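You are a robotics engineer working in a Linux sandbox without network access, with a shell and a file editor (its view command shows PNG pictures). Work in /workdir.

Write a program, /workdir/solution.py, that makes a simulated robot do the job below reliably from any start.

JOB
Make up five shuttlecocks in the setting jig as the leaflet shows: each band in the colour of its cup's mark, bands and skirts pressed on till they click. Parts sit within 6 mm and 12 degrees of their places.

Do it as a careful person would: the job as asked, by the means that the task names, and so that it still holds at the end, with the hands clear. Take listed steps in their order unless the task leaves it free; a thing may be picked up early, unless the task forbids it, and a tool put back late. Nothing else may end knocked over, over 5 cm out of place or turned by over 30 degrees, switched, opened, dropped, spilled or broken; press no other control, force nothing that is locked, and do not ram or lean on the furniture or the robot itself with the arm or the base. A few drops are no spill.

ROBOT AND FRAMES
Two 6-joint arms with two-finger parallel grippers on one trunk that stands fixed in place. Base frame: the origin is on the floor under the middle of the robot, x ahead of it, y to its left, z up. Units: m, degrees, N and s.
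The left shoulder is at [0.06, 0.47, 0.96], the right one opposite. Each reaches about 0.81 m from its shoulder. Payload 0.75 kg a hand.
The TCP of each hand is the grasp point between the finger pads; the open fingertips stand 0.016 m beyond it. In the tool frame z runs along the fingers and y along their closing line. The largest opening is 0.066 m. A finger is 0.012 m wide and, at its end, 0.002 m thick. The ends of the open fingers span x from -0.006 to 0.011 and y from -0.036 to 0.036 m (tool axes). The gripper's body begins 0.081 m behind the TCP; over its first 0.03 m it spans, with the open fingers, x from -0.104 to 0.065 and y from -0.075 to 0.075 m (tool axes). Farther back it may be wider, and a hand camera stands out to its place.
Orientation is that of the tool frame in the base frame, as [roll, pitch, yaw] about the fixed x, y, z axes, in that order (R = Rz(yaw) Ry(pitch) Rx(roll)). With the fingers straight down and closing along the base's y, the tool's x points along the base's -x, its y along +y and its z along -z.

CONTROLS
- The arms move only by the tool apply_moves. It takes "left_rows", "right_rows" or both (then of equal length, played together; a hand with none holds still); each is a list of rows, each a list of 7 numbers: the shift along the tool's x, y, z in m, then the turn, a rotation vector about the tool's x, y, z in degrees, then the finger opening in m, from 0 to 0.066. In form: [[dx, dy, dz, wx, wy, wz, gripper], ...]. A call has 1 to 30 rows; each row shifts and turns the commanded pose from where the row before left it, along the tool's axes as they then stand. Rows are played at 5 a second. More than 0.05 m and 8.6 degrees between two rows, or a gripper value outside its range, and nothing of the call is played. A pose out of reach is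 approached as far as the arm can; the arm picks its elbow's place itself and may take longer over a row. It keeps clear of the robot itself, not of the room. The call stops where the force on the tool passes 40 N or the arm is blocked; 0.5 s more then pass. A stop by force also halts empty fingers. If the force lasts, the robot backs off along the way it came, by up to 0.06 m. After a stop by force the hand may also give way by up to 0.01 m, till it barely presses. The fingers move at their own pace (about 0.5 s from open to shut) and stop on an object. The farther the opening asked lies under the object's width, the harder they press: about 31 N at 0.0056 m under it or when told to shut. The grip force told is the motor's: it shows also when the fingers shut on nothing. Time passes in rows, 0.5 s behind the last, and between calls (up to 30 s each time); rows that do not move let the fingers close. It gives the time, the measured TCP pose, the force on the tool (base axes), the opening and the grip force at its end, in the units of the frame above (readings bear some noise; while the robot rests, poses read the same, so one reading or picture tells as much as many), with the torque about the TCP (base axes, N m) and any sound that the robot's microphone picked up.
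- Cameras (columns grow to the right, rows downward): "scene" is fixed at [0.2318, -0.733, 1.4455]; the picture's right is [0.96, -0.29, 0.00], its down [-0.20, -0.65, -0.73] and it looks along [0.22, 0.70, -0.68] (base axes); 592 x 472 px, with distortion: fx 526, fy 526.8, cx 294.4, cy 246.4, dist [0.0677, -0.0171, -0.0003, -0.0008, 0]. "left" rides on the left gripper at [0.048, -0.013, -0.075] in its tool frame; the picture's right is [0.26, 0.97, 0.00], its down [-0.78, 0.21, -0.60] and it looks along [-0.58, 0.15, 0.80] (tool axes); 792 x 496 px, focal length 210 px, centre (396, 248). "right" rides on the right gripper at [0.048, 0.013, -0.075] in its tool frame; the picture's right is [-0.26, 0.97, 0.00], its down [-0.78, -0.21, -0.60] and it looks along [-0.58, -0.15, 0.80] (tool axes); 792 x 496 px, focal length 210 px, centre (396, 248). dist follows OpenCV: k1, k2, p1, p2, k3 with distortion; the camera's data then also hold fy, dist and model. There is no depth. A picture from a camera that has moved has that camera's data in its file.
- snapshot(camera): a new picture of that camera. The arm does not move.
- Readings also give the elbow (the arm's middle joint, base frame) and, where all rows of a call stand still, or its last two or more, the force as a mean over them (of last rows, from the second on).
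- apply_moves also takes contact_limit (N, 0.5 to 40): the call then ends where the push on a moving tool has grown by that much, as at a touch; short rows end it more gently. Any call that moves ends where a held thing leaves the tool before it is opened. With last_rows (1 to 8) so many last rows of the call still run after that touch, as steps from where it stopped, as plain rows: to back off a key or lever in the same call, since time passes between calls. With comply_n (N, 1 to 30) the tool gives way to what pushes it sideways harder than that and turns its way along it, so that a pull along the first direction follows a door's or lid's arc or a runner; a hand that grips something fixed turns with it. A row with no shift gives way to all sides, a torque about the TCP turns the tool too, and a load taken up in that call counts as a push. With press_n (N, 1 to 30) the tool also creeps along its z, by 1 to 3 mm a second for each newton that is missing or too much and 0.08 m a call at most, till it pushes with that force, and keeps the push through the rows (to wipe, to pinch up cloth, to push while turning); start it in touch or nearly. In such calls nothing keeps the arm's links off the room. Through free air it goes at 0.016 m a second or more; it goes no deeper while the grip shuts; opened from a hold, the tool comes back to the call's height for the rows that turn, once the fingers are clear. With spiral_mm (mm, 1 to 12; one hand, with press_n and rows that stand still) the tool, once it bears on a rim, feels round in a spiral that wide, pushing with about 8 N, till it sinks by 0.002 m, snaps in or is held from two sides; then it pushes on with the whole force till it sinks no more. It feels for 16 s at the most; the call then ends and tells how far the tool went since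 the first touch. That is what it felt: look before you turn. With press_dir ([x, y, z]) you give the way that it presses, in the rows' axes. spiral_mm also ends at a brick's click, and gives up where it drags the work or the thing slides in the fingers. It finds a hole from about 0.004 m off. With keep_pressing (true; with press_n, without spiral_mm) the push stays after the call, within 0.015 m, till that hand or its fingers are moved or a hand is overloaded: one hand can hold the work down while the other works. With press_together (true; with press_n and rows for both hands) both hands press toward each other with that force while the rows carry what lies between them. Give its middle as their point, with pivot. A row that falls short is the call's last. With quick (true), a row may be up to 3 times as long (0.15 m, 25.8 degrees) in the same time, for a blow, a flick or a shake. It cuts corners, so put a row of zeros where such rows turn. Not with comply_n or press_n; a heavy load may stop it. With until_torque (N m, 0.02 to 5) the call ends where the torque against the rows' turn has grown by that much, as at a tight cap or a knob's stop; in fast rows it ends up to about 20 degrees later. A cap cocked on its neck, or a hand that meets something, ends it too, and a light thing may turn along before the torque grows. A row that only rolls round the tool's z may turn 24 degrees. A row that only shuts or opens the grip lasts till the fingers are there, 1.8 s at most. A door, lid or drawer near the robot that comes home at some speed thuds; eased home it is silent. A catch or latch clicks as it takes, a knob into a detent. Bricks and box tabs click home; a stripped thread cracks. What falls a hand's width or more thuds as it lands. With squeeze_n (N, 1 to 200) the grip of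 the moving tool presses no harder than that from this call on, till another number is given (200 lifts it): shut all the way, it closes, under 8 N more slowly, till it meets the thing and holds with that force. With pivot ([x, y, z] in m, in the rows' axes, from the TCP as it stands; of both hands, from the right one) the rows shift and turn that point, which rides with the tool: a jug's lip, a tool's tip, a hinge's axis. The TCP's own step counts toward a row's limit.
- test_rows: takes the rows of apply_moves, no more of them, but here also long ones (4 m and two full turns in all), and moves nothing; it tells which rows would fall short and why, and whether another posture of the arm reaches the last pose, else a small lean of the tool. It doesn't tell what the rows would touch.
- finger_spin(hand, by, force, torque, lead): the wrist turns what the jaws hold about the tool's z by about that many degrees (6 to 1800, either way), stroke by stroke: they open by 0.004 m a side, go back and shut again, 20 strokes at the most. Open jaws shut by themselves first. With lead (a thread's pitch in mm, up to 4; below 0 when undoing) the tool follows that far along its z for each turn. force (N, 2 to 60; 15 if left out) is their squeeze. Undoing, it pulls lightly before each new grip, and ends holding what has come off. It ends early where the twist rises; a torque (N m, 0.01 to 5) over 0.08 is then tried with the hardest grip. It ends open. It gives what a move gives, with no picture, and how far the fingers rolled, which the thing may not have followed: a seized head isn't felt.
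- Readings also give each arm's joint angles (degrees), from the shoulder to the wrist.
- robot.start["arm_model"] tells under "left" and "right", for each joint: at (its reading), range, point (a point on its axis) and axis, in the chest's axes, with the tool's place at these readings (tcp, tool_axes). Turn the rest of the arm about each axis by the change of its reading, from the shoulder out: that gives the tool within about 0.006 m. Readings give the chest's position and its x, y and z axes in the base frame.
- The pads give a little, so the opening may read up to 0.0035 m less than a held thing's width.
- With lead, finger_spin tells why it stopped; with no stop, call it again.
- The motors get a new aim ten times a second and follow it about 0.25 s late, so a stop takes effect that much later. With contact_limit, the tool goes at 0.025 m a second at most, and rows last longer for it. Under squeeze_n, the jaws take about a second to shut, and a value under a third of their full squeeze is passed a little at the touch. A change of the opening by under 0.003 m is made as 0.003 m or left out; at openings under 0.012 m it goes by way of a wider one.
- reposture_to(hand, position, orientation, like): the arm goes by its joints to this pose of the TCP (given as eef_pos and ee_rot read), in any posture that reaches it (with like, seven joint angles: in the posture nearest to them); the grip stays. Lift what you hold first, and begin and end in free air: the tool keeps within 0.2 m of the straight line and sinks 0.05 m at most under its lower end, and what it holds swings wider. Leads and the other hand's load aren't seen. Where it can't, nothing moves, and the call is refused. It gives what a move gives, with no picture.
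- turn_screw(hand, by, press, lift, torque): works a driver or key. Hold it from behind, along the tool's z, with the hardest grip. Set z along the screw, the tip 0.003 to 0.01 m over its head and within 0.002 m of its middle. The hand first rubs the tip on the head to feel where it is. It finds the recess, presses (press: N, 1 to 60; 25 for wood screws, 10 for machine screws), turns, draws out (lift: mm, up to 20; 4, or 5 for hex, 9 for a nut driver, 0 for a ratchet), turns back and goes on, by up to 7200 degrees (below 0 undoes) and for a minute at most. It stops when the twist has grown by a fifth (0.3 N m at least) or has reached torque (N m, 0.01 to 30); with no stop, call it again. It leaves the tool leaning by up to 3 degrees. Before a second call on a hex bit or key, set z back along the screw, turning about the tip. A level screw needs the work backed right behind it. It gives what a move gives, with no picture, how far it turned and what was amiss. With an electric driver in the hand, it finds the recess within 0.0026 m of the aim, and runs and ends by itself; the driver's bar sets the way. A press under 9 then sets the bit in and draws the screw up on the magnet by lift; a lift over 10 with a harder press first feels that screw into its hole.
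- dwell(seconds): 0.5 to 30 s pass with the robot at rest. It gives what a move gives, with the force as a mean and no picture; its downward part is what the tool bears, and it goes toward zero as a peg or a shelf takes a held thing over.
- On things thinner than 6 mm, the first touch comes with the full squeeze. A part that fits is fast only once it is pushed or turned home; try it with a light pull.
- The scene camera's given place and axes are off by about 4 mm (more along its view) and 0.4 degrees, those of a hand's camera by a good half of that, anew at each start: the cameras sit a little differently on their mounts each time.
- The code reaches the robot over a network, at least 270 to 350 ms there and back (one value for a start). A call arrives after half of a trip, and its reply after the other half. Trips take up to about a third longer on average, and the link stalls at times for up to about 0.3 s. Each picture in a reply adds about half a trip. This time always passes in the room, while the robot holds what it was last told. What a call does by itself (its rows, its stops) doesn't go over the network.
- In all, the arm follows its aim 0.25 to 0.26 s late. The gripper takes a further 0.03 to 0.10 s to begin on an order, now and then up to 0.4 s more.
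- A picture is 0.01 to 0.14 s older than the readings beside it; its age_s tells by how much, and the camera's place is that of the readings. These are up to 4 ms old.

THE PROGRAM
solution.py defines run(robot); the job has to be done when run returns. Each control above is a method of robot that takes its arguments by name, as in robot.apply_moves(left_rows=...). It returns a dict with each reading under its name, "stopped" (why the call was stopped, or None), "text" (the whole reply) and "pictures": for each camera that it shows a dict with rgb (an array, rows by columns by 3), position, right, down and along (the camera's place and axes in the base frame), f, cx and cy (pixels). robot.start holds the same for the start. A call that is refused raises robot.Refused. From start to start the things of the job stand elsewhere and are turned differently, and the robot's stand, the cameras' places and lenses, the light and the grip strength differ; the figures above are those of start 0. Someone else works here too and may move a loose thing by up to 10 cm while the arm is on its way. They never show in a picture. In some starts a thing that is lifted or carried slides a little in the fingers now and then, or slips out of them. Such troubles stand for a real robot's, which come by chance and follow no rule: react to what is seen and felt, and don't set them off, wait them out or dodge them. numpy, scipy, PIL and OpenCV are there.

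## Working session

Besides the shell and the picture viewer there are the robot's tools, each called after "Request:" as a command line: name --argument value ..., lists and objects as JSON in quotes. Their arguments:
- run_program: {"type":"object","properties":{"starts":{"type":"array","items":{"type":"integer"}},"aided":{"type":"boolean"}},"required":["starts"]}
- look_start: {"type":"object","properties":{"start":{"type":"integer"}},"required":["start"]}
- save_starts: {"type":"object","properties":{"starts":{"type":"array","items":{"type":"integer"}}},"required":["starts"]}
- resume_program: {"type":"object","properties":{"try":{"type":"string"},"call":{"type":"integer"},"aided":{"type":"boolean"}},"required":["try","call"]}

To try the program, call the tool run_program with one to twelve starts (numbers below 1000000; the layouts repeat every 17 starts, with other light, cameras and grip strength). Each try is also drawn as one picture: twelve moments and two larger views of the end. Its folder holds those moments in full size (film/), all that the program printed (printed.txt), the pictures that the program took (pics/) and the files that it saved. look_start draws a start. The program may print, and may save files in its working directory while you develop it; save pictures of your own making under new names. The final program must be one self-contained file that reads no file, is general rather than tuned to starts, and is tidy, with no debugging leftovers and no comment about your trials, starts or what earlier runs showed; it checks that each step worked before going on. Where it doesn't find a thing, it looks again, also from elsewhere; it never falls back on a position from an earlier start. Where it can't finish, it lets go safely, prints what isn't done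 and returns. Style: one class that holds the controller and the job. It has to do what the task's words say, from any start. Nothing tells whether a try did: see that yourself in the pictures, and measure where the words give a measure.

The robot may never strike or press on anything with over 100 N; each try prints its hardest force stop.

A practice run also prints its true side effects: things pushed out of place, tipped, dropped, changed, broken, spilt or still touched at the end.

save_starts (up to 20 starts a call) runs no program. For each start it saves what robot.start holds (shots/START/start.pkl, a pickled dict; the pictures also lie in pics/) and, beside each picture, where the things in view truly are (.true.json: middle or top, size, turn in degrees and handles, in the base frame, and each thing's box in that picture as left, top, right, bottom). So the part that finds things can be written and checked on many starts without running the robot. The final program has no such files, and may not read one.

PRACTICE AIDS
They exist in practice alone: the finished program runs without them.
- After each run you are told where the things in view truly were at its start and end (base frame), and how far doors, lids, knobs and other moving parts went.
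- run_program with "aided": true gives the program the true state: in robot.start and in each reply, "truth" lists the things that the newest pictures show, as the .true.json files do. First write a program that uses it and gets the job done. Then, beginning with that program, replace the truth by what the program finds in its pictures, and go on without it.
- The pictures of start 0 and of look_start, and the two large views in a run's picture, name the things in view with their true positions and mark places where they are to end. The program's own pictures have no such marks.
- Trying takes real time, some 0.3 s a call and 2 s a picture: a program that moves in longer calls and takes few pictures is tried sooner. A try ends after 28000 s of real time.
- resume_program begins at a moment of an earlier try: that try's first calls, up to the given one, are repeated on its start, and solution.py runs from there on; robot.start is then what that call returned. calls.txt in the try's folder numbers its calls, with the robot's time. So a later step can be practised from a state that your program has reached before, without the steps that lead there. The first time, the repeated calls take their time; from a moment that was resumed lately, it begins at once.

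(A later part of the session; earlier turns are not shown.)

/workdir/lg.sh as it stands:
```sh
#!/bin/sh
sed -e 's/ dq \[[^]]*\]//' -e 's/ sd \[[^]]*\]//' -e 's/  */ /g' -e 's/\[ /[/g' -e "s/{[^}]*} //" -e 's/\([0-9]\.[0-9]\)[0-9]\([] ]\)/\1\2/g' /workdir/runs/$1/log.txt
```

Request:
run_program --starts '[0,1,2,3,4,6]' --aided true

```text
start 0: the program ran to its end; ended at 1248 s after 538 calls; force stops 0; side effects: none; picture: runs/017_start0/film.png
truly, at the start (base frame, m): blank cork middle [0.385, 0.216, 0.757], turned -90.0 degrees; setting cone middle [0.596, -0.178, 0.775], turned 155.0 degrees; blank cork middle [0.385, 0.168, 0.757], turned -90.0 degrees; setting cone middle [0.568, -0.29, 0.775], turned -10.0 degrees; blank cork middle [0.385, 0.12, 0.757], turned -90.0 degrees; setting cone middle [0.45, -0.42, 0.775], turned -102.0 degrees; blank cork middle [0.385, 0.072, 0.757], turned -90.0 degrees; setting cone middle [0.446, -0.029, 0.775], turned -48.0 degrees; blank cork middle [0.385, 0.024, 0.757], turned -90.0 degrees; setting cone middle [0.497, -0.321, 0.775], turned -50.0 degrees; green speed band middle [0.385, -0.17, 0.759], turned 90.0 degrees; glued skirt middle [0.478, 0.265, 0.76], turned 47.0 degrees; blue speed band middle [0.385, -0.074, 0.759], turned 90.0 degrees; glued skirt middle [0.54, 0.308, 0.781], turned 90.0 degrees; red speed band middle [0.385, -0.266, 0.759], turned 90.0 degrees; glued skirt middle [0.405, 0.392, 0.781], turned 90.0 degrees
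truly, at the end (base frame, m): setting cone middle [0.596, -0.178, 0.775], turned 155.0 degrees; setting cone middle [0.568, -0.29, 0.775], turned -10.0 degrees; blank cork middle [0.442, 0.026, 0.752], turned 131.0 degrees; setting cone middle [0.45, -0.42, 0.775], turned -102.0 degrees; blank cork middle [0.515, 0.021, 0.766], turned -151.0 degrees; setting cone middle [0.515, 0.187, 0.817], turned -85.0 degrees; blank cork middle [0.385, 0.024, 0.757], turned -90.0 degrees; setting cone middle [0.497, -0.321, 0.775], turned -50.0 degrees; green speed band middle [0.385, -0.17, 0.759], turned 90.0 degrees; glued skirt middle [0.478, 0.265, 0.76], turned 47.0 degrees; blue speed band middle [0.385, -0.074, 0.759], turned 90.0 degrees; glued skirt middle [0.54, 0.308, 0.781], turned 90.0 degrees; red speed band middle [0.385, -0.266, 0.759], turned 90.0 degrees; glued skirt middle [0.405, 0.392, 0.781], turned 90.0 degrees; blue speed band middle [0.385, -0.218, 0.759], turned 90.0 degrees; glued skirt middle [0.515, 0.188, 0.799], turned 53.0 degrees
calls 538 clock 1247.1 cpu 56 real 1336

start 1: the program ran to its end; ended at 3802 s after 1493 calls; force stops 0; side effects: none; picture: runs/017_start1/film.png
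truly, at the start (base frame, m): blank cork middle [0.335, 0.166, 0.757], turned -90.0 degrees; setting cone middle [0.592, -0.209, 0.775], turned -96.0 degrees; blank cork middle [0.335, 0.118, 0.757], turned -90.0 degrees; setting cone middle [0.392, -0.291, 0.775], turned -61.0 degrees; blank cork middle [0.335, 0.07, 0.757], turned -90.0 degrees; setting cone middle [0.563, -0.405, 0.775], turned 138.0 degrees; blank cork middle [0.335, 0.022, 0.757], turned -90.0 degrees; setting cone middle [0.585, -0.108, 0.775], turned 31.0 degrees; blank cork middle [0.335, -0.026, 0.757], turned -90.0 degrees; setting cone middle [0.622, -0.308, 0.775], turned -14.0 degrees; green speed band middle [0.335, -0.22, 0.759], turned 90.0 degrees; glued skirt middle [0.4, 0.258, 0.781], turned 90.0 degrees; blue speed band middle [0.335, -0.124, 0.759], turned 90.0 degrees; glued skirt middle [0.49, 0.258, 0.781], turned 90.0 degrees; red speed band middle [0.335, -0.316, 0.759], turned 90.0 degrees; glued skirt middle [0.355, 0.342, 0.781], turned 90.0 degrees
truly, at the end (base frame, m): blank cork middle [0.465, 0.138, 0.76], turned -124.0 degrees; setting cone middle [0.468, 0.135, 0.817], turned -70.0 degrees; setting cone middle [0.392, -0.291, 0.775], turned -61.0 degrees; blank cork middle [0.465, -0.198, 0.76], turned -50.0 degrees; setting cone middle [0.563, -0.405, 0.775], turned 138.0 degrees; setting cone middle [0.585, -0.108, 0.775], turned 31.0 degrees; blank cork middle [0.465, -0.114, 0.76], turned -35.0 degrees; setting cone middle [0.622, -0.308, 0.775], turned -14.0 degrees; green speed band middle [0.465, -0.198, 0.768], turned 126.0 degrees; glued skirt middle [0.31, -0.072, 0.76], turned -87.0 degrees; blue speed band middle [0.465, 0.054, 0.768], turned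 131.0 degrees; glued skirt middle [0.465, -0.03, 0.799], turned 46.0 degrees; red speed band middle [0.465, -0.03, 0.768], turned 138.0 degrees; glued skirt middle [0.389, -0.136, 0.76], turned -130.0 degrees; blue speed band middle [0.465, -0.114, 0.768], turned 143.0 degrees; glued skirt middle [0.467, 0.136, 0.8], turned 57.0 degrees
Traceback (most recent call last):
  File "solution.py", line 1355, in main
    try: s.go()
         ~~~~^^
  File "solution.py", line 1359, in go
    def go(s): s.work()
               ~~~~~~^^
  File "solution.py", line 1269, in work
    if not (self.pick(leg.arm, leg.part, leg.grasp, leg.tool) and self.put(leg.arm, leg.place, leg.cup)):
            ~~~~~~~~~^^^^^^^^^^^^^^^^^^^^^^^^^^^^^^^^^^^^^^^^
  File "solution.py", line 1342, in pick
    r = super().pick(arm, part, grasp, tool)
  File "solution.py", line 1188, in pick
    if not self.undisturbed(arm, view):
           ~~~~~~~~~~~~~~~~^^^^^^^^^^^
  File "solution.py", line 1163, in undisturbed
    matches = [self.refine(self.facing([view], middle(cone), cone), copy(cone), 2, 2) for cone in near]
               ~~~~~~~~~~~^^^^^^^^^^^^^^^^^^^^^^^^^^^^^^^^^^^^^^^^^^^^^^^^^^^^^^^^^^^
  File "solution.py", line 1337, in refine
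    b = part.pose; m = super().refine(views, part, *a)
                       ~~~~~~~~~~~~~~^^^^^^^^^^^^^^^^^
  File "solution.py", line 989, in refine
    match = fit([(view, inverse(view.pose) @ part.pose) for view in views], doubt, part_outline(part.kind, part.colour))
  File "solution.py", line 1291, in fit
    LAST[0] = _fit(*a); return LAST[0]
              ~~~~^^^^
  File "solution.py", line 435, in fit
    step, weight = rough_fit(sights, doubt, outline), inverse(doubt)
                   ~~~~~~~~~^^^^^^^^^^^^^^^^^^^^^^^^
  File "solution.py", line 415, in rough_fit
    motion = np.concatenate([edges.motion for edges in sets])
ValueError: need at least one array to concatenate
calls 1493 clock 3801.7 cpu 128 real 3084

start 2: the program ran to its end; ended at 4955 s after 1748 calls; force stops 0; side effects: none; picture: runs/017_start2/film.png
truly, at the start (base frame, m): blank cork middle [0.335, 0.166, 0.757], turned -90.0 degrees; setting cone middle [0.383, -0.417, 0.775], turned 113.0 degrees; blank cork middle [0.335, 0.118, 0.757], turned -90.0 degrees; setting cone middle [0.559, -0.187, 0.775], turned -83.0 degrees; blank cork middle [0.335, 0.07, 0.757], turned -90.0 degrees; setting cone middle [0.315, -0.397, 0.775], turned -109.0 degrees; blank cork middle [0.335, 0.022, 0.757], turned -90.0 degrees; setting cone middle [0.449, -0.419, 0.775], turned 56.0 degrees; blank cork middle [0.335, -0.026, 0.757], turned -90.0 degrees; setting cone middle [0.64, -0.32, 0.775], turned 18.0 degrees; green speed band middle [0.335, -0.22, 0.759], turned 90.0 degrees; glued skirt middle [0.4, 0.258, 0.781], turned 90.0 degrees; blue speed band middle [0.335, -0.124, 0.759], turned 90.0 degrees; glued skirt middle [0.49, 0.258, 0.781], turned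 90.0 degrees; red speed band middle [0.335, -0.316, 0.759], turned 90.0 degrees; glued skirt middle [0.355, 0.342, 0.781], turned 90.0 degrees
truly, at the end (base frame, m): blank cork middle [0.465, 0.138, 0.76], turned -121.0 degrees; setting cone middle [0.383, -0.417, 0.775], turned 113.0 degrees; blank cork middle [0.335, 0.118, 0.757], turned -90.0 degrees; setting cone middle [0.559, -0.187, 0.775], turned -83.0 degrees; blank cork middle [0.335, 0.07, 0.757], turned -90.0 degrees; setting cone middle [0.315, -0.397, 0.775], turned -109.0 degrees; blank cork middle [0.335, 0.022, 0.757], turned -90.0 degrees; setting cone middle [0.449, -0.419, 0.775], turned 56.0 degrees; blank cork middle [0.335, -0.026, 0.757], turned -90.0 degrees; setting cone middle [0.64, -0.32, 0.775], turned 18.0 degrees; green speed band middle [0.335, -0.22, 0.759], turned 90.0 degrees; glued skirt middle [0.4, 0.258, 0.781], turned 90.0 degrees; blue speed band middle [0.335, -0.124, 0.759], turned 90.0 degrees; glued skirt middle [0.49, 0.258, 0.781], turned 90.0 degrees; red speed band middle [0.335, -0.316, 0.759], turned 90.0 degrees; glued skirt middle [0.355, 0.342, 0.781], turned 90.0 degrees
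calls 1748 clock 4954.6 cpu 514 real 3543

start 3: the program ran to its end; ended at 1272 s after 489 calls; force stops 12, the hardest at 40 N; side effects: none; picture: runs/017_start3/film.png
truly, at the start (base frame, m): blank cork middle [0.435, 0.266, 0.757], turned -90.0 degrees; setting cone middle [0.669, 0.176, 0.775], turned 62.0 degrees; blank cork middle [0.435, 0.218, 0.757], turned -90.0 degrees; setting cone middle [0.377, -0.277, 0.775], turned 101.0 degrees; blank cork middle [0.435, 0.17, 0.757], turned -90.0 degrees; setting cone middle [0.663, -0.051, 0.775], turned 115.0 degrees; blank cork middle [0.435, 0.122, 0.757], turned -90.0 degrees; setting cone middle [0.692, -0.276, 0.775], turned 158.0 degrees; blank cork middle [0.435, 0.074, 0.757], turned -90.0 degrees; setting cone middle [0.45, -0.324, 0.775], turned -146.0 degrees; green speed band middle [0.435, -0.12, 0.759], turned 90.0 degrees; glued skirt middle [0.5, 0.358, 0.781], turned 90.0 degrees; blue speed band middle [0.435, -0.024, 0.759], turned 90.0 degrees; glued skirt middle [0.59, 0.358, 0.781], turned 90.0 degrees; red speed band middle [0.435, -0.216, 0.759], turned 90.0 degrees; glued skirt middle [0.455, 0.442, 0.781], turned 90.0 degrees
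truly, at the end (base frame, m): setting cone middle [0.565, 0.238, 0.817], turned 37.0 degrees; blank cork middle [0.565, 0.154, 0.76], turned 138.0 degrees; setting cone middle [0.377, -0.277, 0.775], turned 101.0 degrees; blank cork middle [0.565, 0.07, 0.76], turned -127.0 degrees; setting cone middle [0.721, -0.351, 0.755], turned -87.0 degrees; blank cork middle [0.565, -0.015, 0.766], turned 14.0 degrees; setting cone middle [0.692, -0.276, 0.775], turned 158.0 degrees; blank cork middle [0.53, -0.04, 0.76], turned -54.0 degrees; setting cone middle [0.45, -0.324, 0.775], turned -146.0 degrees; green speed band middle [0.435, -0.12, 0.759], turned 90.0 degrees; glued skirt middle [0.5, 0.358, 0.781], turned 90.0 degrees; blue speed band middle [0.435, -0.024, 0.759], turned 90.0 degrees; glued skirt middle [0.59, 0.358, 0.781], turned 90.0 degrees; red speed band middle [0.435, -0.216, 0.759], turned 90.0 degrees; glued skirt middle [0.455, 0.442, 0.781], turned 90.0 degrees; blue speed band middle [0.435, -0.168, 0.759], turned 90.0 degrees
calls 489 clock 1270.8 cpu 65 real 1262

start 4: the program ran to its end; ended at 170 s after 73 calls; force stops 0; side effects: none; picture: runs/017_start4/film.png
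truly, at the start (base frame, m): blank cork middle [0.335, 0.166, 0.757], turned -90.0 degrees; setting cone middle [0.551, -0.386, 0.775], turned 121.0 degrees; blank cork middle [0.335, 0.118, 0.757], turned -90.0 degrees; setting cone middle [0.391, -0.169, 0.775], turned -137.0 degrees; blank cork middle [0.335, 0.07, 0.757], turned -90.0 degrees; setting cone middle [0.28, -0.254, 0.775], turned 31.0 degrees; blank cork middle [0.335, 0.022, 0.757], turned -90.0 degrees; setting cone middle [0.588, -0.279, 0.775], turned 37.0 degrees; blank cork middle [0.335, -0.026, 0.757], turned -90.0 degrees; setting cone middle [0.423, -0.408, 0.775], turned -178.0 degrees; green speed band middle [0.335, -0.22, 0.759], turned 90.0 degrees; glued skirt middle [0.4, 0.258, 0.781], turned 90.0 degrees; blue speed band middle [0.335, -0.124, 0.759], turned 90.0 degrees; glued skirt middle [0.49, 0.258, 0.781], turned 90.0 degrees; red speed band middle [0.335, -0.316, 0.759], turned 90.0 degrees; glued skirt middle [0.355, 0.342, 0.781], turned 90.0 degrees
truly, at the end (base frame, m): blank cork middle [0.465, 0.138, 0.76], turned -125.0 degrees; setting cone middle [0.551, -0.386, 0.775], turned 121.0 degrees; blank cork middle [0.335, 0.118, 0.757], turned -90.0 degrees; setting cone middle [0.391, -0.169, 0.775], turned -137.0 degrees; blank cork middle [0.335, 0.07, 0.757], turned -90.0 degrees; setting cone middle [0.28, -0.254, 0.775], turned 31.0 degrees; blank cork middle [0.335, 0.022, 0.757], turned -90.0 degrees; setting cone middle [0.588, -0.279, 0.775], turned 37.0 degrees; blank cork middle [0.335, -0.026, 0.757], turned -90.0 degrees; setting cone middle [0.423, -0.408, 0.775], turned -178.0 degrees; green speed band middle [0.335, -0.22, 0.759], turned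 90.0 degrees; glued skirt middle [0.4, 0.258, 0.781], turned 90.0 degrees; blue speed band middle [0.335, -0.124, 0.759], turned 90.0 degrees; glued skirt middle [0.49, 0.258, 0.781], turned 90.0 degrees; red speed band middle [0.335, -0.316, 0.759], turned 90.0 degrees; glued skirt middle [0.355, 0.342, 0.781], turned 90.0 degrees
Traceback (most recent call last):
  File "solution.py", line 1355, in main
    try: s.go()
         ~~~~^^
  File "solution.py", line 1359, in go
    def go(s): s.work()
               ~~~~~~^^
  File "solution.py", line 1269, in work
    if not (self.pick(leg.arm, leg.part, leg.grasp, leg.tool) and self.put(leg.arm, leg.place, leg.cup)):
            ~~~~~~~~~^^^^^^^^^^^^^^^^^^^^^^^^^^^^^^^^^^^^^^^^
  File "solution.py", line 1342, in pick
    r = super().pick(arm, part, grasp, tool)
  File "solution.py", line 1188, in pick
    if not self.undisturbed(arm, view):
           ~~~~~~~~~~~~~~~~^^^^^^^^^^^
  File "solution.py", line 1163, in undisturbed
    matches = [self.refine(self.facing([view], middle(cone), cone), copy(cone), 2, 2) for cone in near]
               ~~~~~~~~~~~^^^^^^^^^^^^^^^^^^^^^^^^^^^^^^^^^^^^^^^^^^^^^^^^^^^^^^^^^^^
  File "solution.py", line 1337, in refine
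    b = part.pose; m = super().refine(views, part, *a)
                       ~~~~~~~~~~~~~~^^^^^^^^^^^^^^^^^
  File "solution.py", line 989, in refine
    match = fit([(view, inverse(view.pose) @ part.pose) for view in views], doubt, part_outline(part.kind, part.colour))
  File "solution.py", line 1291, in fit
    LAST[0] = _fit(*a); return LAST[0]
              ~~~~^^^^
  File "solution.py", line 435, in fit
    step, weight = rough_fit(sights, doubt, outline), inverse(doubt)
                   ~~~~~~~~~^^^^^^^^^^^^^^^^^^^^^^^^
  File "solution.py", line 415, in rough_fit
    motion = np.concatenate([edges.motion for edges in sets])
ValueError: need at least one array to concatenate
calls 73 clock 169.6 cpu 15 real 166

start 6: the program ran to its end; ended at 1207 s after 501 calls; force stops 0; side effects: none; picture: runs/017_start6/film.png
truly, at the start (base frame, m): blank cork middle [0.335, 0.116, 0.757], turned -90.0 degrees; setting cone middle [0.281, -0.227, 0.775], turned -133.0 degrees; blank cork middle [0.335, 0.068, 0.757], turned -90.0 degrees; setting cone middle [0.552, -0.266, 0.775], turned -66.0 degrees; blank cork middle [0.335, 0.02, 0.757], turned -90.0 degrees; setting cone middle [0.42, -0.323, 0.775], turned -157.0 degrees; blank cork middle [0.335, -0.028, 0.757], turned -90.0 degrees; setting cone middle [0.57, -0.087, 0.775], turned 148.0 degrees; blank cork middle [0.335, -0.076, 0.757], turned -90.0 degrees; setting cone middle [0.331, -0.504, 0.775], turned 104.0 degrees; green speed band middle [0.335, -0.27, 0.759], turned 90.0 degrees; glued skirt middle [0.4, 0.208, 0.781], turned 90.0 degrees; blue speed band middle [0.335, -0.174, 0.759], turned 90.0 degrees; glued skirt middle [0.49, 0.208, 0.781], turned 90.0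 degrees; red speed band middle [0.335, -0.366, 0.759], turned 90.0 degrees; glued skirt middle [0.355, 0.292, 0.781], turned 90.0 degrees
truly, at the end (base frame, m): setting cone middle [0.281, -0.227, 0.775], turned -133.0 degrees; blank cork middle [0.571, -0.397, 0.752], turned -125.0 degrees; setting cone middle [0.552, -0.266, 0.775], turned -66.0 degrees; blank cork middle [0.465, 0.004, 0.76], turned -39.0 degrees; setting cone middle [0.42, -0.323, 0.775], turned -157.0 degrees; blank cork middle [0.335, -0.028, 0.757], turned -90.0 degrees; setting cone middle [0.461, 0.083, 0.817], turned -164.0 degrees; blank cork middle [0.335, -0.076, 0.757], turned -90.0 degrees; setting cone middle [0.331, -0.504, 0.775], turned 104.0 degrees; green speed band middle [0.335, -0.27, 0.759], turned 90.0 degrees; glued skirt middle [0.4, 0.208, 0.781], turned 90.0 degrees; blue speed band middle [0.335, -0.174, 0.759], turned 90.0 degrees; glued skirt middle [0.49, 0.208, 0.781], turned 90.0 degrees; red speed band middle [0.335, -0.366, 0.759], turned 90.0 degrees; glued skirt middle [0.355, 0.292, 0.781], turned 90.0 degrees; blue speed band middle [0.335, -0.318, 0.759], turned 90.0 degrees
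truly, parts that move: brown carton back top flap turns from 90 (shut) to 0 (open) degrees: 0 at the start, 0 to 0 on the way, 0 at the end
calls 501 clock 1206.1 cpu 49 real 1313
```

```bash
cd /workdir && ./sum.sh 017_start{0,3,6} | cut -c1-420; ./sum.sh 017_start2 | head -5 | cut -c1-300
```

```text
== 017_start0
 STOCK@34 missing [] (skirt, [64 276 8]/70, true [-0 1 0]/72)
34 L cork [0 216 6] g0 >0 L[-0.8 0.2 0.4] [0.1 -0.3] q0.9 w23.1 T[0.1 -0.4 0.4]/1 P-0.3/3 ok T[0. 0. 0.7]/0
66 L band green [0 -122 16] g27 >0 L[0.1 -0.2 -0.4] [-1.5 -1.4] q0.5 w26.2 P-0.6/18! ok
102 L skirt [110 392 7] g0 >0 L[0. 0.1 0.6] [0. -0.2] q0.4 w63.0 SLID P-3.0/15! ok T[0. 0. -0.1]/0
130 L cone [61 -28 0] g15 >0 L[-0.7 0.6 0.3] [-1.2 -1.5] q0.9 w16.2 T[0.2 -0.8 -0.1]/0 P-0.4/3 ok T[0. -1. 0.2]/1
158 L cork [0 168 6] g8 >1 L[-0.1 -0. -0.5] [0.4 0.9] q0.7 w22.7 T[-0.3 -0.6 -0.5]/0 P0.2/3 ok T[0. 0. 0.7]/0
189 L cork [0 120 6] g15 >2 L[-0.1 0.1 0.2] [0.3 -0.6] q0.7 w22.7 T[0.6 -0.5 0.1]/0 P14.2/3 L[-0. -0. 0.1] [-1.6 -1.9] q0.8 w22.7 T[0.1 -0.8 0.5]/4 P13.9/3 L[-0.1 -0.1 0.2] [-2. -2.2] q0.8 w22.5 T[0.8 -1. 0.3]/5 P14.1/3 L[-0. -0.1 0.5] [-2.3 -2.1] q0.8 w22.5 T[0.4 -1. 0.7]/5 P13.8/3 L[0. -0.2 0.2] [-2.1 -2.4] q0.8 w22.5 T[-0.2 -1.2 0.4]/5 P13.4/3 L[0.1 -0.3 0.1] [-2.4 -2.3] q0.9 w22.5 T[-0.5 -0.9 0.8]/5 SLID T[-0.3 -
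312 L cork [106 27 35]/86 g100 >[57 37 13] L[0.3 0.3 0.5] [-0.4 -0.9] q0.8 w24.8 T[0.5 -1. 0.8]/4 P-1.3/3 ok T[0. 0.3 -1.]/0
344 L cork [0 72 6] g15 >2 L[-0.1 -0.1 0.5] [-0.1 -0.3] q0.8 w22.7 T[-0.4 -1.1 0.4]/1 P12.3/3 L[-0. -0.2 0.3] [-2.1 -2.2] q0.8 w22.5 T[0.6 -1.7 0.1]/5 P13.3/3 L[0.3 -0.3 -0.] [-2.5 -2.8] q0.8 w22.5 T[0.3 -1.8 0.3]/5 SLID T[0.3 -0.8 0.3]/5 P16.3/3 L[-0.1 0.1 0.2] [0.5 0.5] q0.8 w22.5 T[0.1 -0.3 1.3]/0 P16.0/3 L[-0.2 0.1 0.4] [0.4 0.5] q0.8 w22.5 T[-0.1 -0.6 0.9]/1 P16.0/3 L[-0.1 0. 0.3] [0.8 0.4] q0.8 w22.5 T[-0.2 -0.
466 L cork [125 24 16]/34 g56  FAILED STOCK@501 missing [] (skirt, [64 276 8]/71, true [-0 1 0]/72) (cork, [44 26 15]/99, true [1 -0 -1]/0) (cork, [124 24 17]/34, true [0 0 -0]/34)
501 L cork [124 24 17]/34 g56  FAILED STOCK@535 missing [] (skirt, [64 276 7]/71, true [-0 1 1]/72) (cork, [48 35 14]/96, true [0 -1 -1]/0) (cork, [118 20 34]/118, true [1 0 -3]/34)
== 017_start3
 STOCK@34 missing [] 
34 L cork [0 216 6] g0 >0 L[1. -0.4 -1.2] [0.3 1.4] q0.8 w22.5 T[0.8 -1.2 0.2]/0 P-0.3/3 ok T[0. 0. 0.7]/0
60 L band green [0 -122 16] g21 >0 L[-0. -0.3 -1.7] [-3.1 -0.6] q0.8 w26.1 P-0.5/12! ok
97 R cone [228 -101 0] g48 >[220 -380 0] <111 STOP ['stopped in row 7 (right hand): the force on the tool passed its limit at 40 N (the readings are from after the stop); the commanded pose is now the measured o> FAILED STOCK@138 missing [] (cone, [254 -392 19]/102, true [-1 -0 2]/101)
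138 L skirt [110 392 7] g0 >0 L[0.3 -0.1 0.4] [-0. 0.3] q0.5 w59.7 T[0.5 -0.5 0.9]/0 P-4.3/9 TIPS-7.2/15! ok T[-1. 0. 17.9]/1
186 L cone [234 126 0] g27 >0 L[-1.2 0.6 -0.2] [-0.6 -1.8] q0.6 w16.2 T[0.2 -0.2 0.8]/1 P-1.1/3 ok T[0. 0. 0.2]/0
209 L cork [0 168 6] g8 >1 L[0. -0. -0.] [1.5 2.3] q0.7 w23.1 T[-0.4 0. 0.]/0 P0.0/3 ok T[0. 0. 0.7]/0
240 L cork [0 120 6] g15 >2 L[-0.2 -0.1 0.4] [-1. -2.7] q0.9 w23.1 T[0.7 -0.4 0.6]/3 P0.2/3 ok T[0. -0. 0.7]/2
274 R cork [0 24 6] g27  FAILED STOCK@303 missing [] (cone, [254 -392 19]/102, true [-1 -0 2]/101)
303 R cork [0 24 6] g27 >3 L[0.8 1.4 -1.3] [-0.6 1.3] q0.7 w22.5 T[-0.7 0.5 0.]/2 SLID T[-0.2 -0.8 1.3]/2 <313 STOP ['stopped in row 3 (right hand): the force on the tool passed its limit at 40 N (the readings are from after the stop); the commanded pose is now the measured o> P49.0/0 L[0.2 0.3 -0.3] [0.3 0.6] q0.7 w22.8 T[1.4 -1.3 3.8]/2 <317 STOP ['stopped in row 12 (right hand): the force on the tool passed its li
421 R cork [0 72 6] g33 >3 L[-0.6 -0.9 0.4] [-0.5 0.4] q0.7 w24.6 T[0.4 0.3 -0.2]/2 <437 STOP ['stopped in row 3 (right hand): the force on the tool passed its limit at 40 N (the readings are from after the stop); the commanded pose is now the measured o> P54.5/0 L[-0.7 -0.9 0.4] [-0.6 0.2] q0.7 w24.6 T[-0.1 -0.2 -0.5]/2 <441 STOP ['stopped in row 13 (right hand): the force on the tool passed its limit at 40 N (the r
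== 017_start6
 STOCK@34 missing [] 
34 L cork [0 216 6] g0 >0 L[-0.7 0.4 0.1] [0.2 0.2] q0.9 w22.4 T[-0.3 0.4 0.1]/0 P0.1/3 ok T[0. 0. 0.7]/0
67 R band green [0 -122 16] g0 >[57 75 0] L[-0.3 -0.1 0.1] [1.3 -1.4] q0.7 w25.8 T[0.2 0.6 0.4]/0 P-0.4/3 ok T[-1. -1. 0.1]/0
98 L band green [57 75 0] g8 >0 L[-0.3 0. 0.8] [-0.5 -1.3] q0.7 w26.2 P-0.4/12! ok T[0. 0. 0.2]/0
128 L skirt [110 392 7] g0 >0 L[-0.6 0.4 1.1] [0. 0.] q0.5 w61.2 T[-0.2 0.3 1.4]/0 SLID T[-0. -0.4 0.2]/0 P-1.5/18! ok T[-1. 1. -0.1]/1
159 R cone [235 13 0] g33 >0 L[-1.5 -0.9 0.4] [1. -2.9] q0.5 w16.0 T[0.2 0.9 0.9]/0 SLID T[-0. 1.2 0.5]/0 P2.1/3 ok T[-4. -5. 0.2]/7
190 R cork [0 168 6] g15 >1 L[-0.8 -0.3 0.8] [-1.3 -3.1] q0.7 w24.1 T[0.7 0.9 0.4]/7 P10.5/3 L[-0.2 0.6 -0.3] [0.4 -2.8] q0.8 w24.1 T[0.3 1.1 0.6]/7 P10.4/3 L[-0.2 0.6 -0.] [0.8 -2.7] q0.8 w24.1 T[0.2 0.8 0.7]/6 P8.7/3 L[-0.1 0.8 -0.3] [1.6 -2.8] q0.8 w24.1 T[0.1 0.9 0.8]/6 SLID T[0.6 0. 1.1]/6 P15.9/3 L[-0.2 -0.3 0.6] [-0.9 -1.1] q0.7 w24.1 T[0.5 0.7 1.4]/3 P15.8/3 L[-0.2 -0.2 0.5] [-1. -0.9] q0.7 w24.1 T[1. 0.2 1.8
317 R cork [123 90 49]/170 g135 >[220 -298 13] <328 None ['right hand out of reach, approached as far as the arm can: row 7 (row 7: joint 5 at its end (1 is at the shoulder); short by 0.004 m and 2.0 degrees)']> FAILED <329 None ['heard: thud']> STOCK@355 missing [] (cork, [12 -655 17]/111, )
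355 R cork [0 120 6] g15 >1 L[-0.4 -0.3 0.3] [-0.8 0.3] q0.7 w22.4 T[-0.2 0.7 0.5]/1 P11.3/3 L[-0.4 -0.3 0.2] [-0.1 -0.3] q0.8 w22.4 T[-0. 0.4 0.2]/1 P9.3/3 L[-0.2 -0.1 0.2] [-0.3 -0.1] q0.8 w22.4 T[0.3 0.8 0.2]/1 P12.1/3 L[-0.1 -0. 0.1] [0.2 -0.3] q0.8 w22.4 T[-0.1 0.6 0.7]/1 P9.7/3 L[-0.1 0. 0.3] [0. -0.6] q0.8 w22.4 T[0.4 1.2 0.7]/2 P8.8/3 L[-0.1 -0. 0.5] [0.4 -0.8] q0.8 w22.4 T[-0.4 1.4 1.1]/2 P10.5/3 FAILED T[0.
== 017_start2
 STOCK@34 missing [] 
34 L cork [0 216 6] g0 >0 L[-0.4 0.2 -0.5] [1. -0.1] q0.8 w22.4 T[0.2 0.4 -0.3]/1 P0.4/3 ok T[0. 0. 0.7]/0
67 R band green [0 -122 16] g8 >[57 75 -0] <80 STOP ['stopped in row 17 (right hand): the held thing left the tool; the commanded pose is now the measured one']> FAILED STOCK@107 missing [] (band, [76 64 0]/0, )
107 L band green [76 64 0] g0 >0 <122 STOP ['stopped in row 10 (left hand): the held thing left the tool; the commanded pose is now the measured one']> FAILED STOCK@149 missing [] (band, [73 57 6]/33, )
```

```bash
cd /workdir && ./sum.sh 017_start1 | cut -c1-330
```

```text
== 017_start1
 STOCK@34 missing [] 
34 L cork [0 216 6] g0 >0 L[-0.2 -0.1 -0.] [0.2 -0.2] q0.8 w22.6 T[-0.1 -0.8 0.3]/0 P0.2/3 ok T[0. 0. 0.7]/0
69 R band green [0 -122 16] g8 >[57 75 -0] L[0.4 0.7 -0.4] [2.4 -1.9] q0.7 w25.7 P-0.6/3 ok
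95 L band green [57 75 -0] g0 >0 L[-0.7 0.3 0.9] [-0.3 0.5] q0.7 w25.7 P-0.1/9! ok
123 L skirt [110 392 7] g0 >0 L[0.2 -0.1 1.] [-0.2 -0.4] q0.5 w61.1 SLID P-5.2/18! ok
154 R cone [257 -159 0] g8 >[57 75 0] L[-0.8 -0.2 1.9] [0.2 -1.9] q0.8 w16.4 T[1.1 1.1 1.6]/1 SLID T[1. 1.1 -0.4]/1 P1.2/3 ok T[0. 1. 0.2]/0
181 L cone [57 75 0] g0 >0 L[-0.4 0.2 0.2] [-0.9 -0.4] q0.9 w16.1 T[-0.6 -0.2 -0.]/0 P0.7/3 ok T[-1. -1. 0.2]/2
211 L cork [0 168 6] g0 >1 L[0. -0.2 -0.4] [1.3 0.8] q0.7 w22.6 T[0.4 0.4 0.1]/0 P0.0/3 ok T[0. 0. 0.7]/0
240 R cork [0 72 6] g8 >2 L[0.5 0.4 -0.5] [-0.6 1.1] q0.7 w24.5 T[-0.6 0.7 0.]/2 P1.6/3 ok T[0. 0. 0.7]/0
268 R cork [0 24 6] g0 >3 L[0.5 0.9 -0.6] [-1. 0.6] q0.7 w22.6 T[-0.5 1.4 -0.2]/1 P0.2/3 ok T[0. 0. 0.7]/0
296 R cork [0 120 6] g8 >4 L[-0. 0. -1.1] [-0.1 0.1] q0.7 w22.6 T[0.1 0. 0.1]/0 P0.4/3 ok T[0. 0. 0.7]/0
327 L band blue [0 -74 16] g21 >1 L[-0.6 0.9 -1.5] [-1.5 -1.9] q0.6 w26.4 T[0.3 0.3 -1.]/1 P5.4/9 L[-1.2 1.9 -0.1] [0.9 -0.1] q0.5 w26.4 T[-0.3 0. -1.6]/1 P4.9/9 L[-0.2 0.4 -2.2] [-1.6 -2.3] q0.6 w26.4 T[0.3 0.4 -1.8]/1 P4.1/9 L[-1.2 1.9 -0.2] [1.5 -0.2] q0.6 w26.4 T[-0.2 0.6 -1.1]/2 P3.8/9 L[-0.4 0.8 -1.7] [-0.4 -1.6] q0.5 w26.
446 R band red [0 -266 16] g8 >2 L[-0.8 -0.5 0.] [0.5 -0.7] q0.7 w26.0 T[0.4 0.2 0.]/0 P0.6/9! ok T[0. 0. 0.2]/0
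473 R band blue [0 -218 16] g0 >3 L[-0.5 -0.1 -0.1] [1. -1.5] q0.6 w26.0 P0.4/12! ok
499 R band green [0 -170 16] g0 >4 L[-0.3 -0.1 -0.1] [0.5 -0.6] q0.4 w25.7 T[0.5 0.7 0.4]/0 P0.2/12! ok T[0. 0. 0.1]/0
530 L skirt [200 392 7] g8 >1 L[0.6 -0.2 0.2] [-0.2 -0.4] q0.4 w62.3 SLID P-2.3/12! ok
562 L skirt [155 308 7] g21 >2 L[1.5 -0.7 -0.3] [0.1 1.1] q0.5 w61.1 T[0.5 -0.1 1.]/1 SLID T[0.4 1. 1.3]/1 P-4.1/15! ok T[0. 0. -0.1]/0
599 L skirt [20 392 7] g0 >[0 24 6] L[1.2 -0.6 0.3] [1.3 1.4] q0.6 w61.1 T[-0.1 0.3 1.2]/1 SLID T[-0.4 0.5 0.8]/1 P-0.3/3 ok T[0. 0. 0.5]/0
624 R skirt [0 24 6] g0 >3 L[-0.6 -1.3 0.4] [-3.5 2.4] q0.2 w60.5 T[2.6 -0.4 1.1]/3 P-9.7/15 TIPS-10.2/3 FAILED STOCK@704 missing [] (skirt, [65 -56 8]/71, true [-0 0 0]/72)
704 L skirt [65 308 7] g0 >[0 24 6] L[-0.5 0.2 1.6] [-0.7 0.9] q0.6 w60.5 T[-0.4 0.6 1.8]/1 SLID T[0.3 -0.1 0.2]/1 P-0.1/3 ok T[-32. -16. -12.5]/82
731 R skirt [0 24 6] g0  FAILED STOCK@759 missing [] (skirt, [64 -56 8]/72, true [0 0 0]/72) (skirt, [5 -16 10]/72, true [0 0 -0]/73)
759 L skirt [5 -16 10]/72 g27 <765 None ["left hand out of reach, approached as far as the arm can: row 5 (row 5: the arm would meet the robot's body; short by 0.004 m and 0.0 degrees)"]>  FAILED STOCK@791 missing [] (skirt, [64 -56 9]/72, true [0 0 0]/72) (skirt, [5 -15 9]/73, true [0 0 0]/73)
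791 L skirt [5 -15 9]/73 g27 <797 None ["left hand out of reach, approached as far as the arm can: row 6 (row 6: the arm would meet the robot's body; short by 0.004 m and 0.0 degrees)"]>  FAILED STOCK@823 missing [] (skirt, [64 -56 8]/72, true [0 0 0]/72) (skirt, [5 -16 10]/72, true [0 0 -0]/73)
823 L skirt [5 -16 10]/72 g27 <829 None ["left hand out of reach, approached as far as the arm can: row 5 (row 5: the arm would meet the robot's body; short by 0.004 m and 0.0 degrees)"]>  FAILED STOCK@855 missing [] (skirt, [5 -15 9]/71, true [0 0 -0]/73) (skirt, [64 -56 9]/72, true [0 0 0]/72)
855 L skirt [5 -15 9]/71 g27 <861 None ["left hand out of reach, approached as far as the arm can: row 5 (row 5: the arm would meet the robot's body; short by 0.004 m and 0.0 degrees)"]>  FAILED STOCK@887 missing [] (skirt, [64 -56 8]/71, true [0 0 0]/72) (skirt, [5 -16 10]/73, true [0 0 0]/73)
887 L skirt [5 -16 10]/73 g27 <893 None ["left hand out of reach, approached as far as the arm can: row 6 (row 6: the arm would meet the robot's body; short by 0.004 m and 0.0 degrees)"]>  FAILED STOCK@919 missing [] (skirt, [64 -56 8]/71, true [0 0 0]/72) (skirt, [5 -15 10]/72, true [0 0 -0]/73)
919 L skirt [5 -15 10]/72 g27 <925 None ["left hand out of reach, approached as far as the arm can: row 5 (row 5: the arm would meet the robot's body; short by 0.004 m and 0.0 degrees)"]>  FAILED STOCK@951 missing [] (skirt, [64 -56 8]/71, true [0 0 0]/72) (skirt, [5 -16 10]/73, true [0 0 0]/73)
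951 L skirt [5 -16 10]/73 g27 <957 None ["left hand out of reach, approached as far as the arm can: row 5 (row 5: the arm would meet the robot's body; short by 0.003 m and 0.0 degrees)"]>  FAILED STOCK@983 missing [] (skirt, [64 -56 8]/71, true [0 0 0]/72) (skirt, [5 -15 9]/73, true [0 0 0]/73)
983 L skirt [5 -15 9]/73 g27 <989 None ["left hand out of reach, approached as far as the arm can: row 5 (row 5: the arm would meet the robot's body; short by 0.003 m and 0.0 degrees)"]>  FAILED STOCK@1015 missing [] (skirt, [64 -56 9]/72, true [0 0 0]/72) (skirt, [5 -16 10]/71, true [0 1 -1]/73)
1015 L skirt [5 -16 10]/71 g27 <1021 None ["left hand out of reach, approached as far as the arm can: row 5 (row 5: the arm would meet the robot's body; short by 0.004 m and 0.0 degrees)"]>  FAILED STOCK@1047 missing [] (skirt, [64 -56 9]/71, true [0 0 0]/72) (skirt, [5 -15 10]/74, true [0 0 0]/73)
1047 L skirt [5 -15 10]/74 g27 <1053 None ["left hand out of reach, approached as far as the arm can: row 5 (row 5: the arm would meet the robot's body; short by 0.003 m and 0.0 degrees)"]>  FAILED STOCK@1079 missing [] (skirt, [64 -56 9]/72, true [0 0 0]/72) (skirt, [5 -15 9]/72, true [0 0 -0]/73)
1079 L skirt [5 -15 9]/72 g27 <1085 None ["left hand out of reach, approached as far as the arm can: row 6 (row 6: the arm would meet the robot's body; short by 0.005 m and 0.0 degrees)"]>  FAILED STOCK@1111 missing [] (skirt, [64 -56 9]/72, true [0 0 0]/72) (skirt, [5 -15 10]/72, true [0 0 -0]/73)
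1111 R skirt [5 -15 10]/72 g27 <1115 None ["right hand out of reach, approached as far as the arm can: row 6 (row 6: the arm would meet the robot's body; short by 0.003 m and 0.0 degrees)"]>  FAILED STOCK@1141 missing [] (skirt, [64 -56 9]/72, true [0 0 0]/72) (skirt, [5 -16 10]/73, true [0 1 -0]/73)
1141 R skirt [5 -16 10]/73 g27 <1145 None ["right hand out of reach, approached as far as the arm can: row 6 (row 6: the arm would meet the robot's body; short by 0.005 m and 0.0 degrees)"]>  FAILED STOCK@1171 missing [] (skirt, [64 -56 8]/72, true [0 0 0]/72) (skirt, [5 -15 9]/71, true [0 0 -0]/73)
1171 L skirt [5 -15 9]/71 g27 <1177 None ["left hand out of reach, approached as far as the arm can: row 6 (row 6: the arm would meet the robot's body; short by 0.004 m and 0.0 degrees)"]>  FAILED STOCK@1203 missing [] (skirt, [64 -56 8]/71, true [0 0 0]/72) (skirt, [5 -16 10]/72, true [0 0 -0]/73)
1203 L skirt [5 -16 10]/72 g27 <1209 None ["left hand out of reach, approached as far as the arm can: row 6 (row 6: the arm would meet the robot's body; short by 0.004 m and 0.0 degrees)"]>  FAILED STOCK@1235 missing [] (skirt, [64 -56 9]/72, true [0 0 0]/72) (skirt, [5 -16 10]/72, true [0 0 -0]/73)
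1235 L skirt [5 -16 10]/72 g27 <1241 None ["left hand out of reach, approached as far as the arm can: row 6 (row 6: the arm would meet the robot's body; short by 0.004 m and 0.0 degrees)"]>  FAILED STOCK@1267 missing [] (skirt, [64 -56 9]/72, true [0 0 0]/72) (skirt, [5 -15 9]/72, true [0 0 -0]/73)
1267 L skirt [5 -15 9]/72 g27 <1273 None ["left hand out of reach, approached as far as the arm can: row 5 (row 5: the arm would meet the robot's body; short by 0.004 m and 0.0 degrees)"]>  FAILED STOCK@1299 missing [] (skirt, [64 -56 9]/71, true [0 0 0]/72) (skirt, [5 -16 10]/74, true [0 1 0]/73)
1299 L skirt [5 -16 10]/74 g27 <1305 None ["left hand out of reach, approached as far as the arm can: row 5 (row 5: the arm would meet the robot's body; short by 0.004 m and 0.0 degrees)"]>  FAILED STOCK@1331 missing [] (skirt, [64 -56 8]/71, true [0 0 0]/72) (skirt, [5 -16 10]/73, true [0 1 0]/73)
1331 L skirt [5 -16 10]/73 g27 <1337 None ["left hand out of reach, approached as far as the arm can: row 6 (row 6: the arm would meet the robot's body; short by 0.004 m and 0.0 degrees)"]>  FAILED STOCK@1363 missing [] (skirt, [64 -56 8]/72, true [0 0 0]/72) (skirt, [5 -15 10]/73, true [0 0 -0]/73)
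1363 L skirt [5 -15 10]/73 g33 <1369 None ["left hand out of reach, approached as far as the arm can: row 7 (row 7: the arm would meet the robot's body; short by 0.005 m and 0.0 degrees)"]>  FAILED STOCK@1395 missing [] (skirt, [64 -56 9]/72, true [0 0 0]/72) (skirt, [5 -15 10]/71, true [0 0 -0]/73)
1395 L skirt [5 -15 10]/71 g27 <1401 None ["left hand out of reach, approached as far as the arm can: row 6 (row 6: the arm would meet the robot's body; short by 0.004 m and 0.0 degrees)"]>  FAILED STOCK@1427 missing [] (skirt, [64 -56 9]/72, true [0 0 0]/72) (skirt, [5 -15 10]/72, true [0 0 -0]/73)
1427 L skirt [5 -15 10]/72 g27 <1433 None ["left hand out of reach, approached as far as the arm can: row 6 (row 6: the arm would meet the robot's body; short by 0.004 m and 0.0 degrees)"]>  FAILED STOCK@1459 missing [] (skirt, [64 -56 9]/72, true [0 0 0]/72) (skirt, [5 -16 10]/72, true [0 0 -0]/73)
1459 L skirt [5 -16 10]/72 g27 <1465 None ["left hand out of reach, approached as far as the arm can: row 5 (row 5: the arm would meet the robot's body; short by 0.004 m and 0.0 degrees)"]>  FAILED STOCK@1491 missing [] (skirt, [64 -56 8]/72, true [0 0 0]/72) (skirt, [5 -16 9]/74, true [0 0 0]/73)
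1491 R skirt [64 -56 8]/72 g56 EXC
```

```bash
cd /workdir && cat > at.sh <<'E'
#!/bin/sh
/workdir/lg.sh $1 | awk -v a=$2 -v b=$3 '{n=substr($1,2)+0; if(n>=a&&n<=b)print}' | cut -c1-${4:-150}
E
chmod +x at.sh; ./at.sh 017_start0 198 222; ./at.sh 017_start6 365 386; ./lg.sh 017_start6 | grep 'look r cork put' | cut -c1-6 | tr '\n' ' '
```

```text
[198] go l at [122.3 27.3 63.6] err [-1.4 0.7 -1.9] top 74 w 22.7
[199] look l cork put innov [0.1 0. 0.1] [0.1 -0. -0. ] 171 0.66
[199] LOAD [-0.1 0.1 0.2] [0.3 -0.6] q 0.7 w 22.7 true [0.6 -0.5 0.1]/0 
[200] go l at [123.2 26. 58.6] err [-0.3 0.1 1.9] top 64 w 22.5
[201] push 0 z 57.3 err [-7.7 0.4 1.2] Fz 2 w 22.5
[202] push 0 z 56.2 err [-6.4 0.4 1.4] Fz 4 w 22.5
[203] push 0 z 56.1 err [-6.3 0.4 2.4] Fz 3 w 22.5
[204] push 0 z 56.1 err [-6.4 0.3 2.5] Fz 3 w 22.7
[205] push 0 z 56.1 err [-6.4 0.3 2.5] Fz 4 w 22.7
[206] push 0 z 56.1 err [-6.4 0.3 2.5] Fz 4 w 22.7
[207] push 0 z 56.1 err [-6.4 0.3 2.5] Fz 3 w 22.7
[208] push 0 z 56.1 err [-6.4 0.3 1.4] Fz 2 w 22.7
[209] push 1 z 56.4 err [-6.9 1. 1.7] Fz 4 w 22.7
[210] push 3 z 56.3 err [-6.9 1. 1.3] Fz 6 w 22.7
[211] push 0 z 55.1 err [1.6 -0.1 -1.2] Fz 2 w 22.7
[211] PRESS 12 calls above 14.2 push 3 click False w 22.7
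[212] go l at [127.7 23.3 62.3] err [1.4 0.2 3.4] top 59 w 22.7
[213] look l cork put innov [0. -0.2 -0. ] [0. 0. 0.] 168 0.66
[213] LOAD [-0. -0. 0.1] [-1.6 -1.9] q 0.8 w 22.7 true [0.1 -0.8 0.5]/4 
[214] go l at [124. 26.3 57.1] err [0. 0.9 0.5] top 62 w 22.5
[215] push 0 z 55.8 err [-7.2 0.5 1.2] Fz 4 w 22.5
[216] push 0 z 55.5 err [-6.3 0.5 2.1] Fz 5 w 22.5
[217] push 0 z 55.4 err [-6.3 0.5 2.3] Fz 5 w 22.5
[218] push 0 z 55.4 err [-6.1 0.6 2.3] Fz 5 w 22.5
[219] push 0 z 55.5 err [-6.1 0.7 2.4] Fz 4 w 22.5
[220] push 0 z 55.5 err [-6.1 0.6 2.4] Fz 4 w 22.5
[221] push 0 z 55.5 err [-6.1 0.6 2.4] Fz 4 w 22.5
[222] push 0 z 56.2 err [-7.2 0.3 2.2] Fz 3 w 22.5
[365] look r cork put innov [0.1 0.6 0. ] [0.1 -0. -0.1] 203 0.84
[365] LOAD [-0.4 -0.3 0.3] [-0.8 0.3] q 0.7 w 22.4 true [-0.2 0.7 0.5]/1 
[366] go r at [126.3 100.9 57.6] err [-0.2 0.4 -0. ] top 65 w 22.4
[367] push 0 z 56.2 err [-4.4 0.4 1.1] Fz 3 w 22.4
[368] push 0 z 55.1 err [-3.9 0.1 1.2] Fz 3 w 22.4
[369] push 0 z 53.5 err [-3.3 -0.4 -0.3] Fz 2 w 22.4
[370] push 0 z 53.2 err [-3.2 -0.5 0. ] Fz 2 w 22.4
[371] push 0 z 53.2 err [-3.2 -0.5 0.1] Fz 2 w 22.4
[372] push 0 z 53.2 err [-3.2 -0.5 0.1] Fz 2 w 22.4
[373] push 0 z 53.1 err [-3.2 -0.5 -0. ] Fz 2 w 22.4
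[374] push 0 z 53.1 err [-3.1 -0.5 1.4] Fz 2 w 22.4
[375] push 1 z 53.0 err [-3.1 -0.6 1.3] Fz 3 w 22.4
[376] push 3 z 52.3 err [-2.7 -0.7 0.7] Fz 5 w 22.4
[377] push 3 z 54.2 err [-3.6 -0.7 3.3] Fz -1 w 22.4
[378] push 0 z 55.7 err [-0.3 0.1 1.5] Fz -4 w 22.4
[378] PRESS 13 calls above 11.3 push 3 click False w 22.4
[379] go r at [126.8 100.2 61. ] err [-0.7 0.3 -1.3] top 62 w 22.4
[380] look r cork put innov [0.4 0.1 0.3] [0. -0.1 -0.1] 193 0.80
[380] LOAD [-0.4 -0.3 0.2] [-0.1 -0.3] q 0.8 w 22.4 true [-0. 0.4 0.2]/1 
[381] go r at [126.8 101.4 56. ] err [0.5 0.4 -1.6] top 61 w 22.4
[382] push 0 z 55.5 err [-3.8 0.4 1.7] Fz 1 w 22.4
[383] push 0 z 56.0 err [-3.8 -0.5 2.1] Fz -4 w 22.4
[384] push 0 z 54.1 err [-2.8 0.6 0.2] Fz 2 w 22.4
[385] push 0 z 55.4 err [-3.8 -0.5 1.6] Fz -4 w 22.4
[386] push 0 z 55.8 err [-3.9 -0.5 2. ] Fz -4 w 22.4
[201]  [218]  [233]  [249]  [263]  [277]  [293]  [365]  [380]  [397]  [411]  [427]  [447]  [474]  
```

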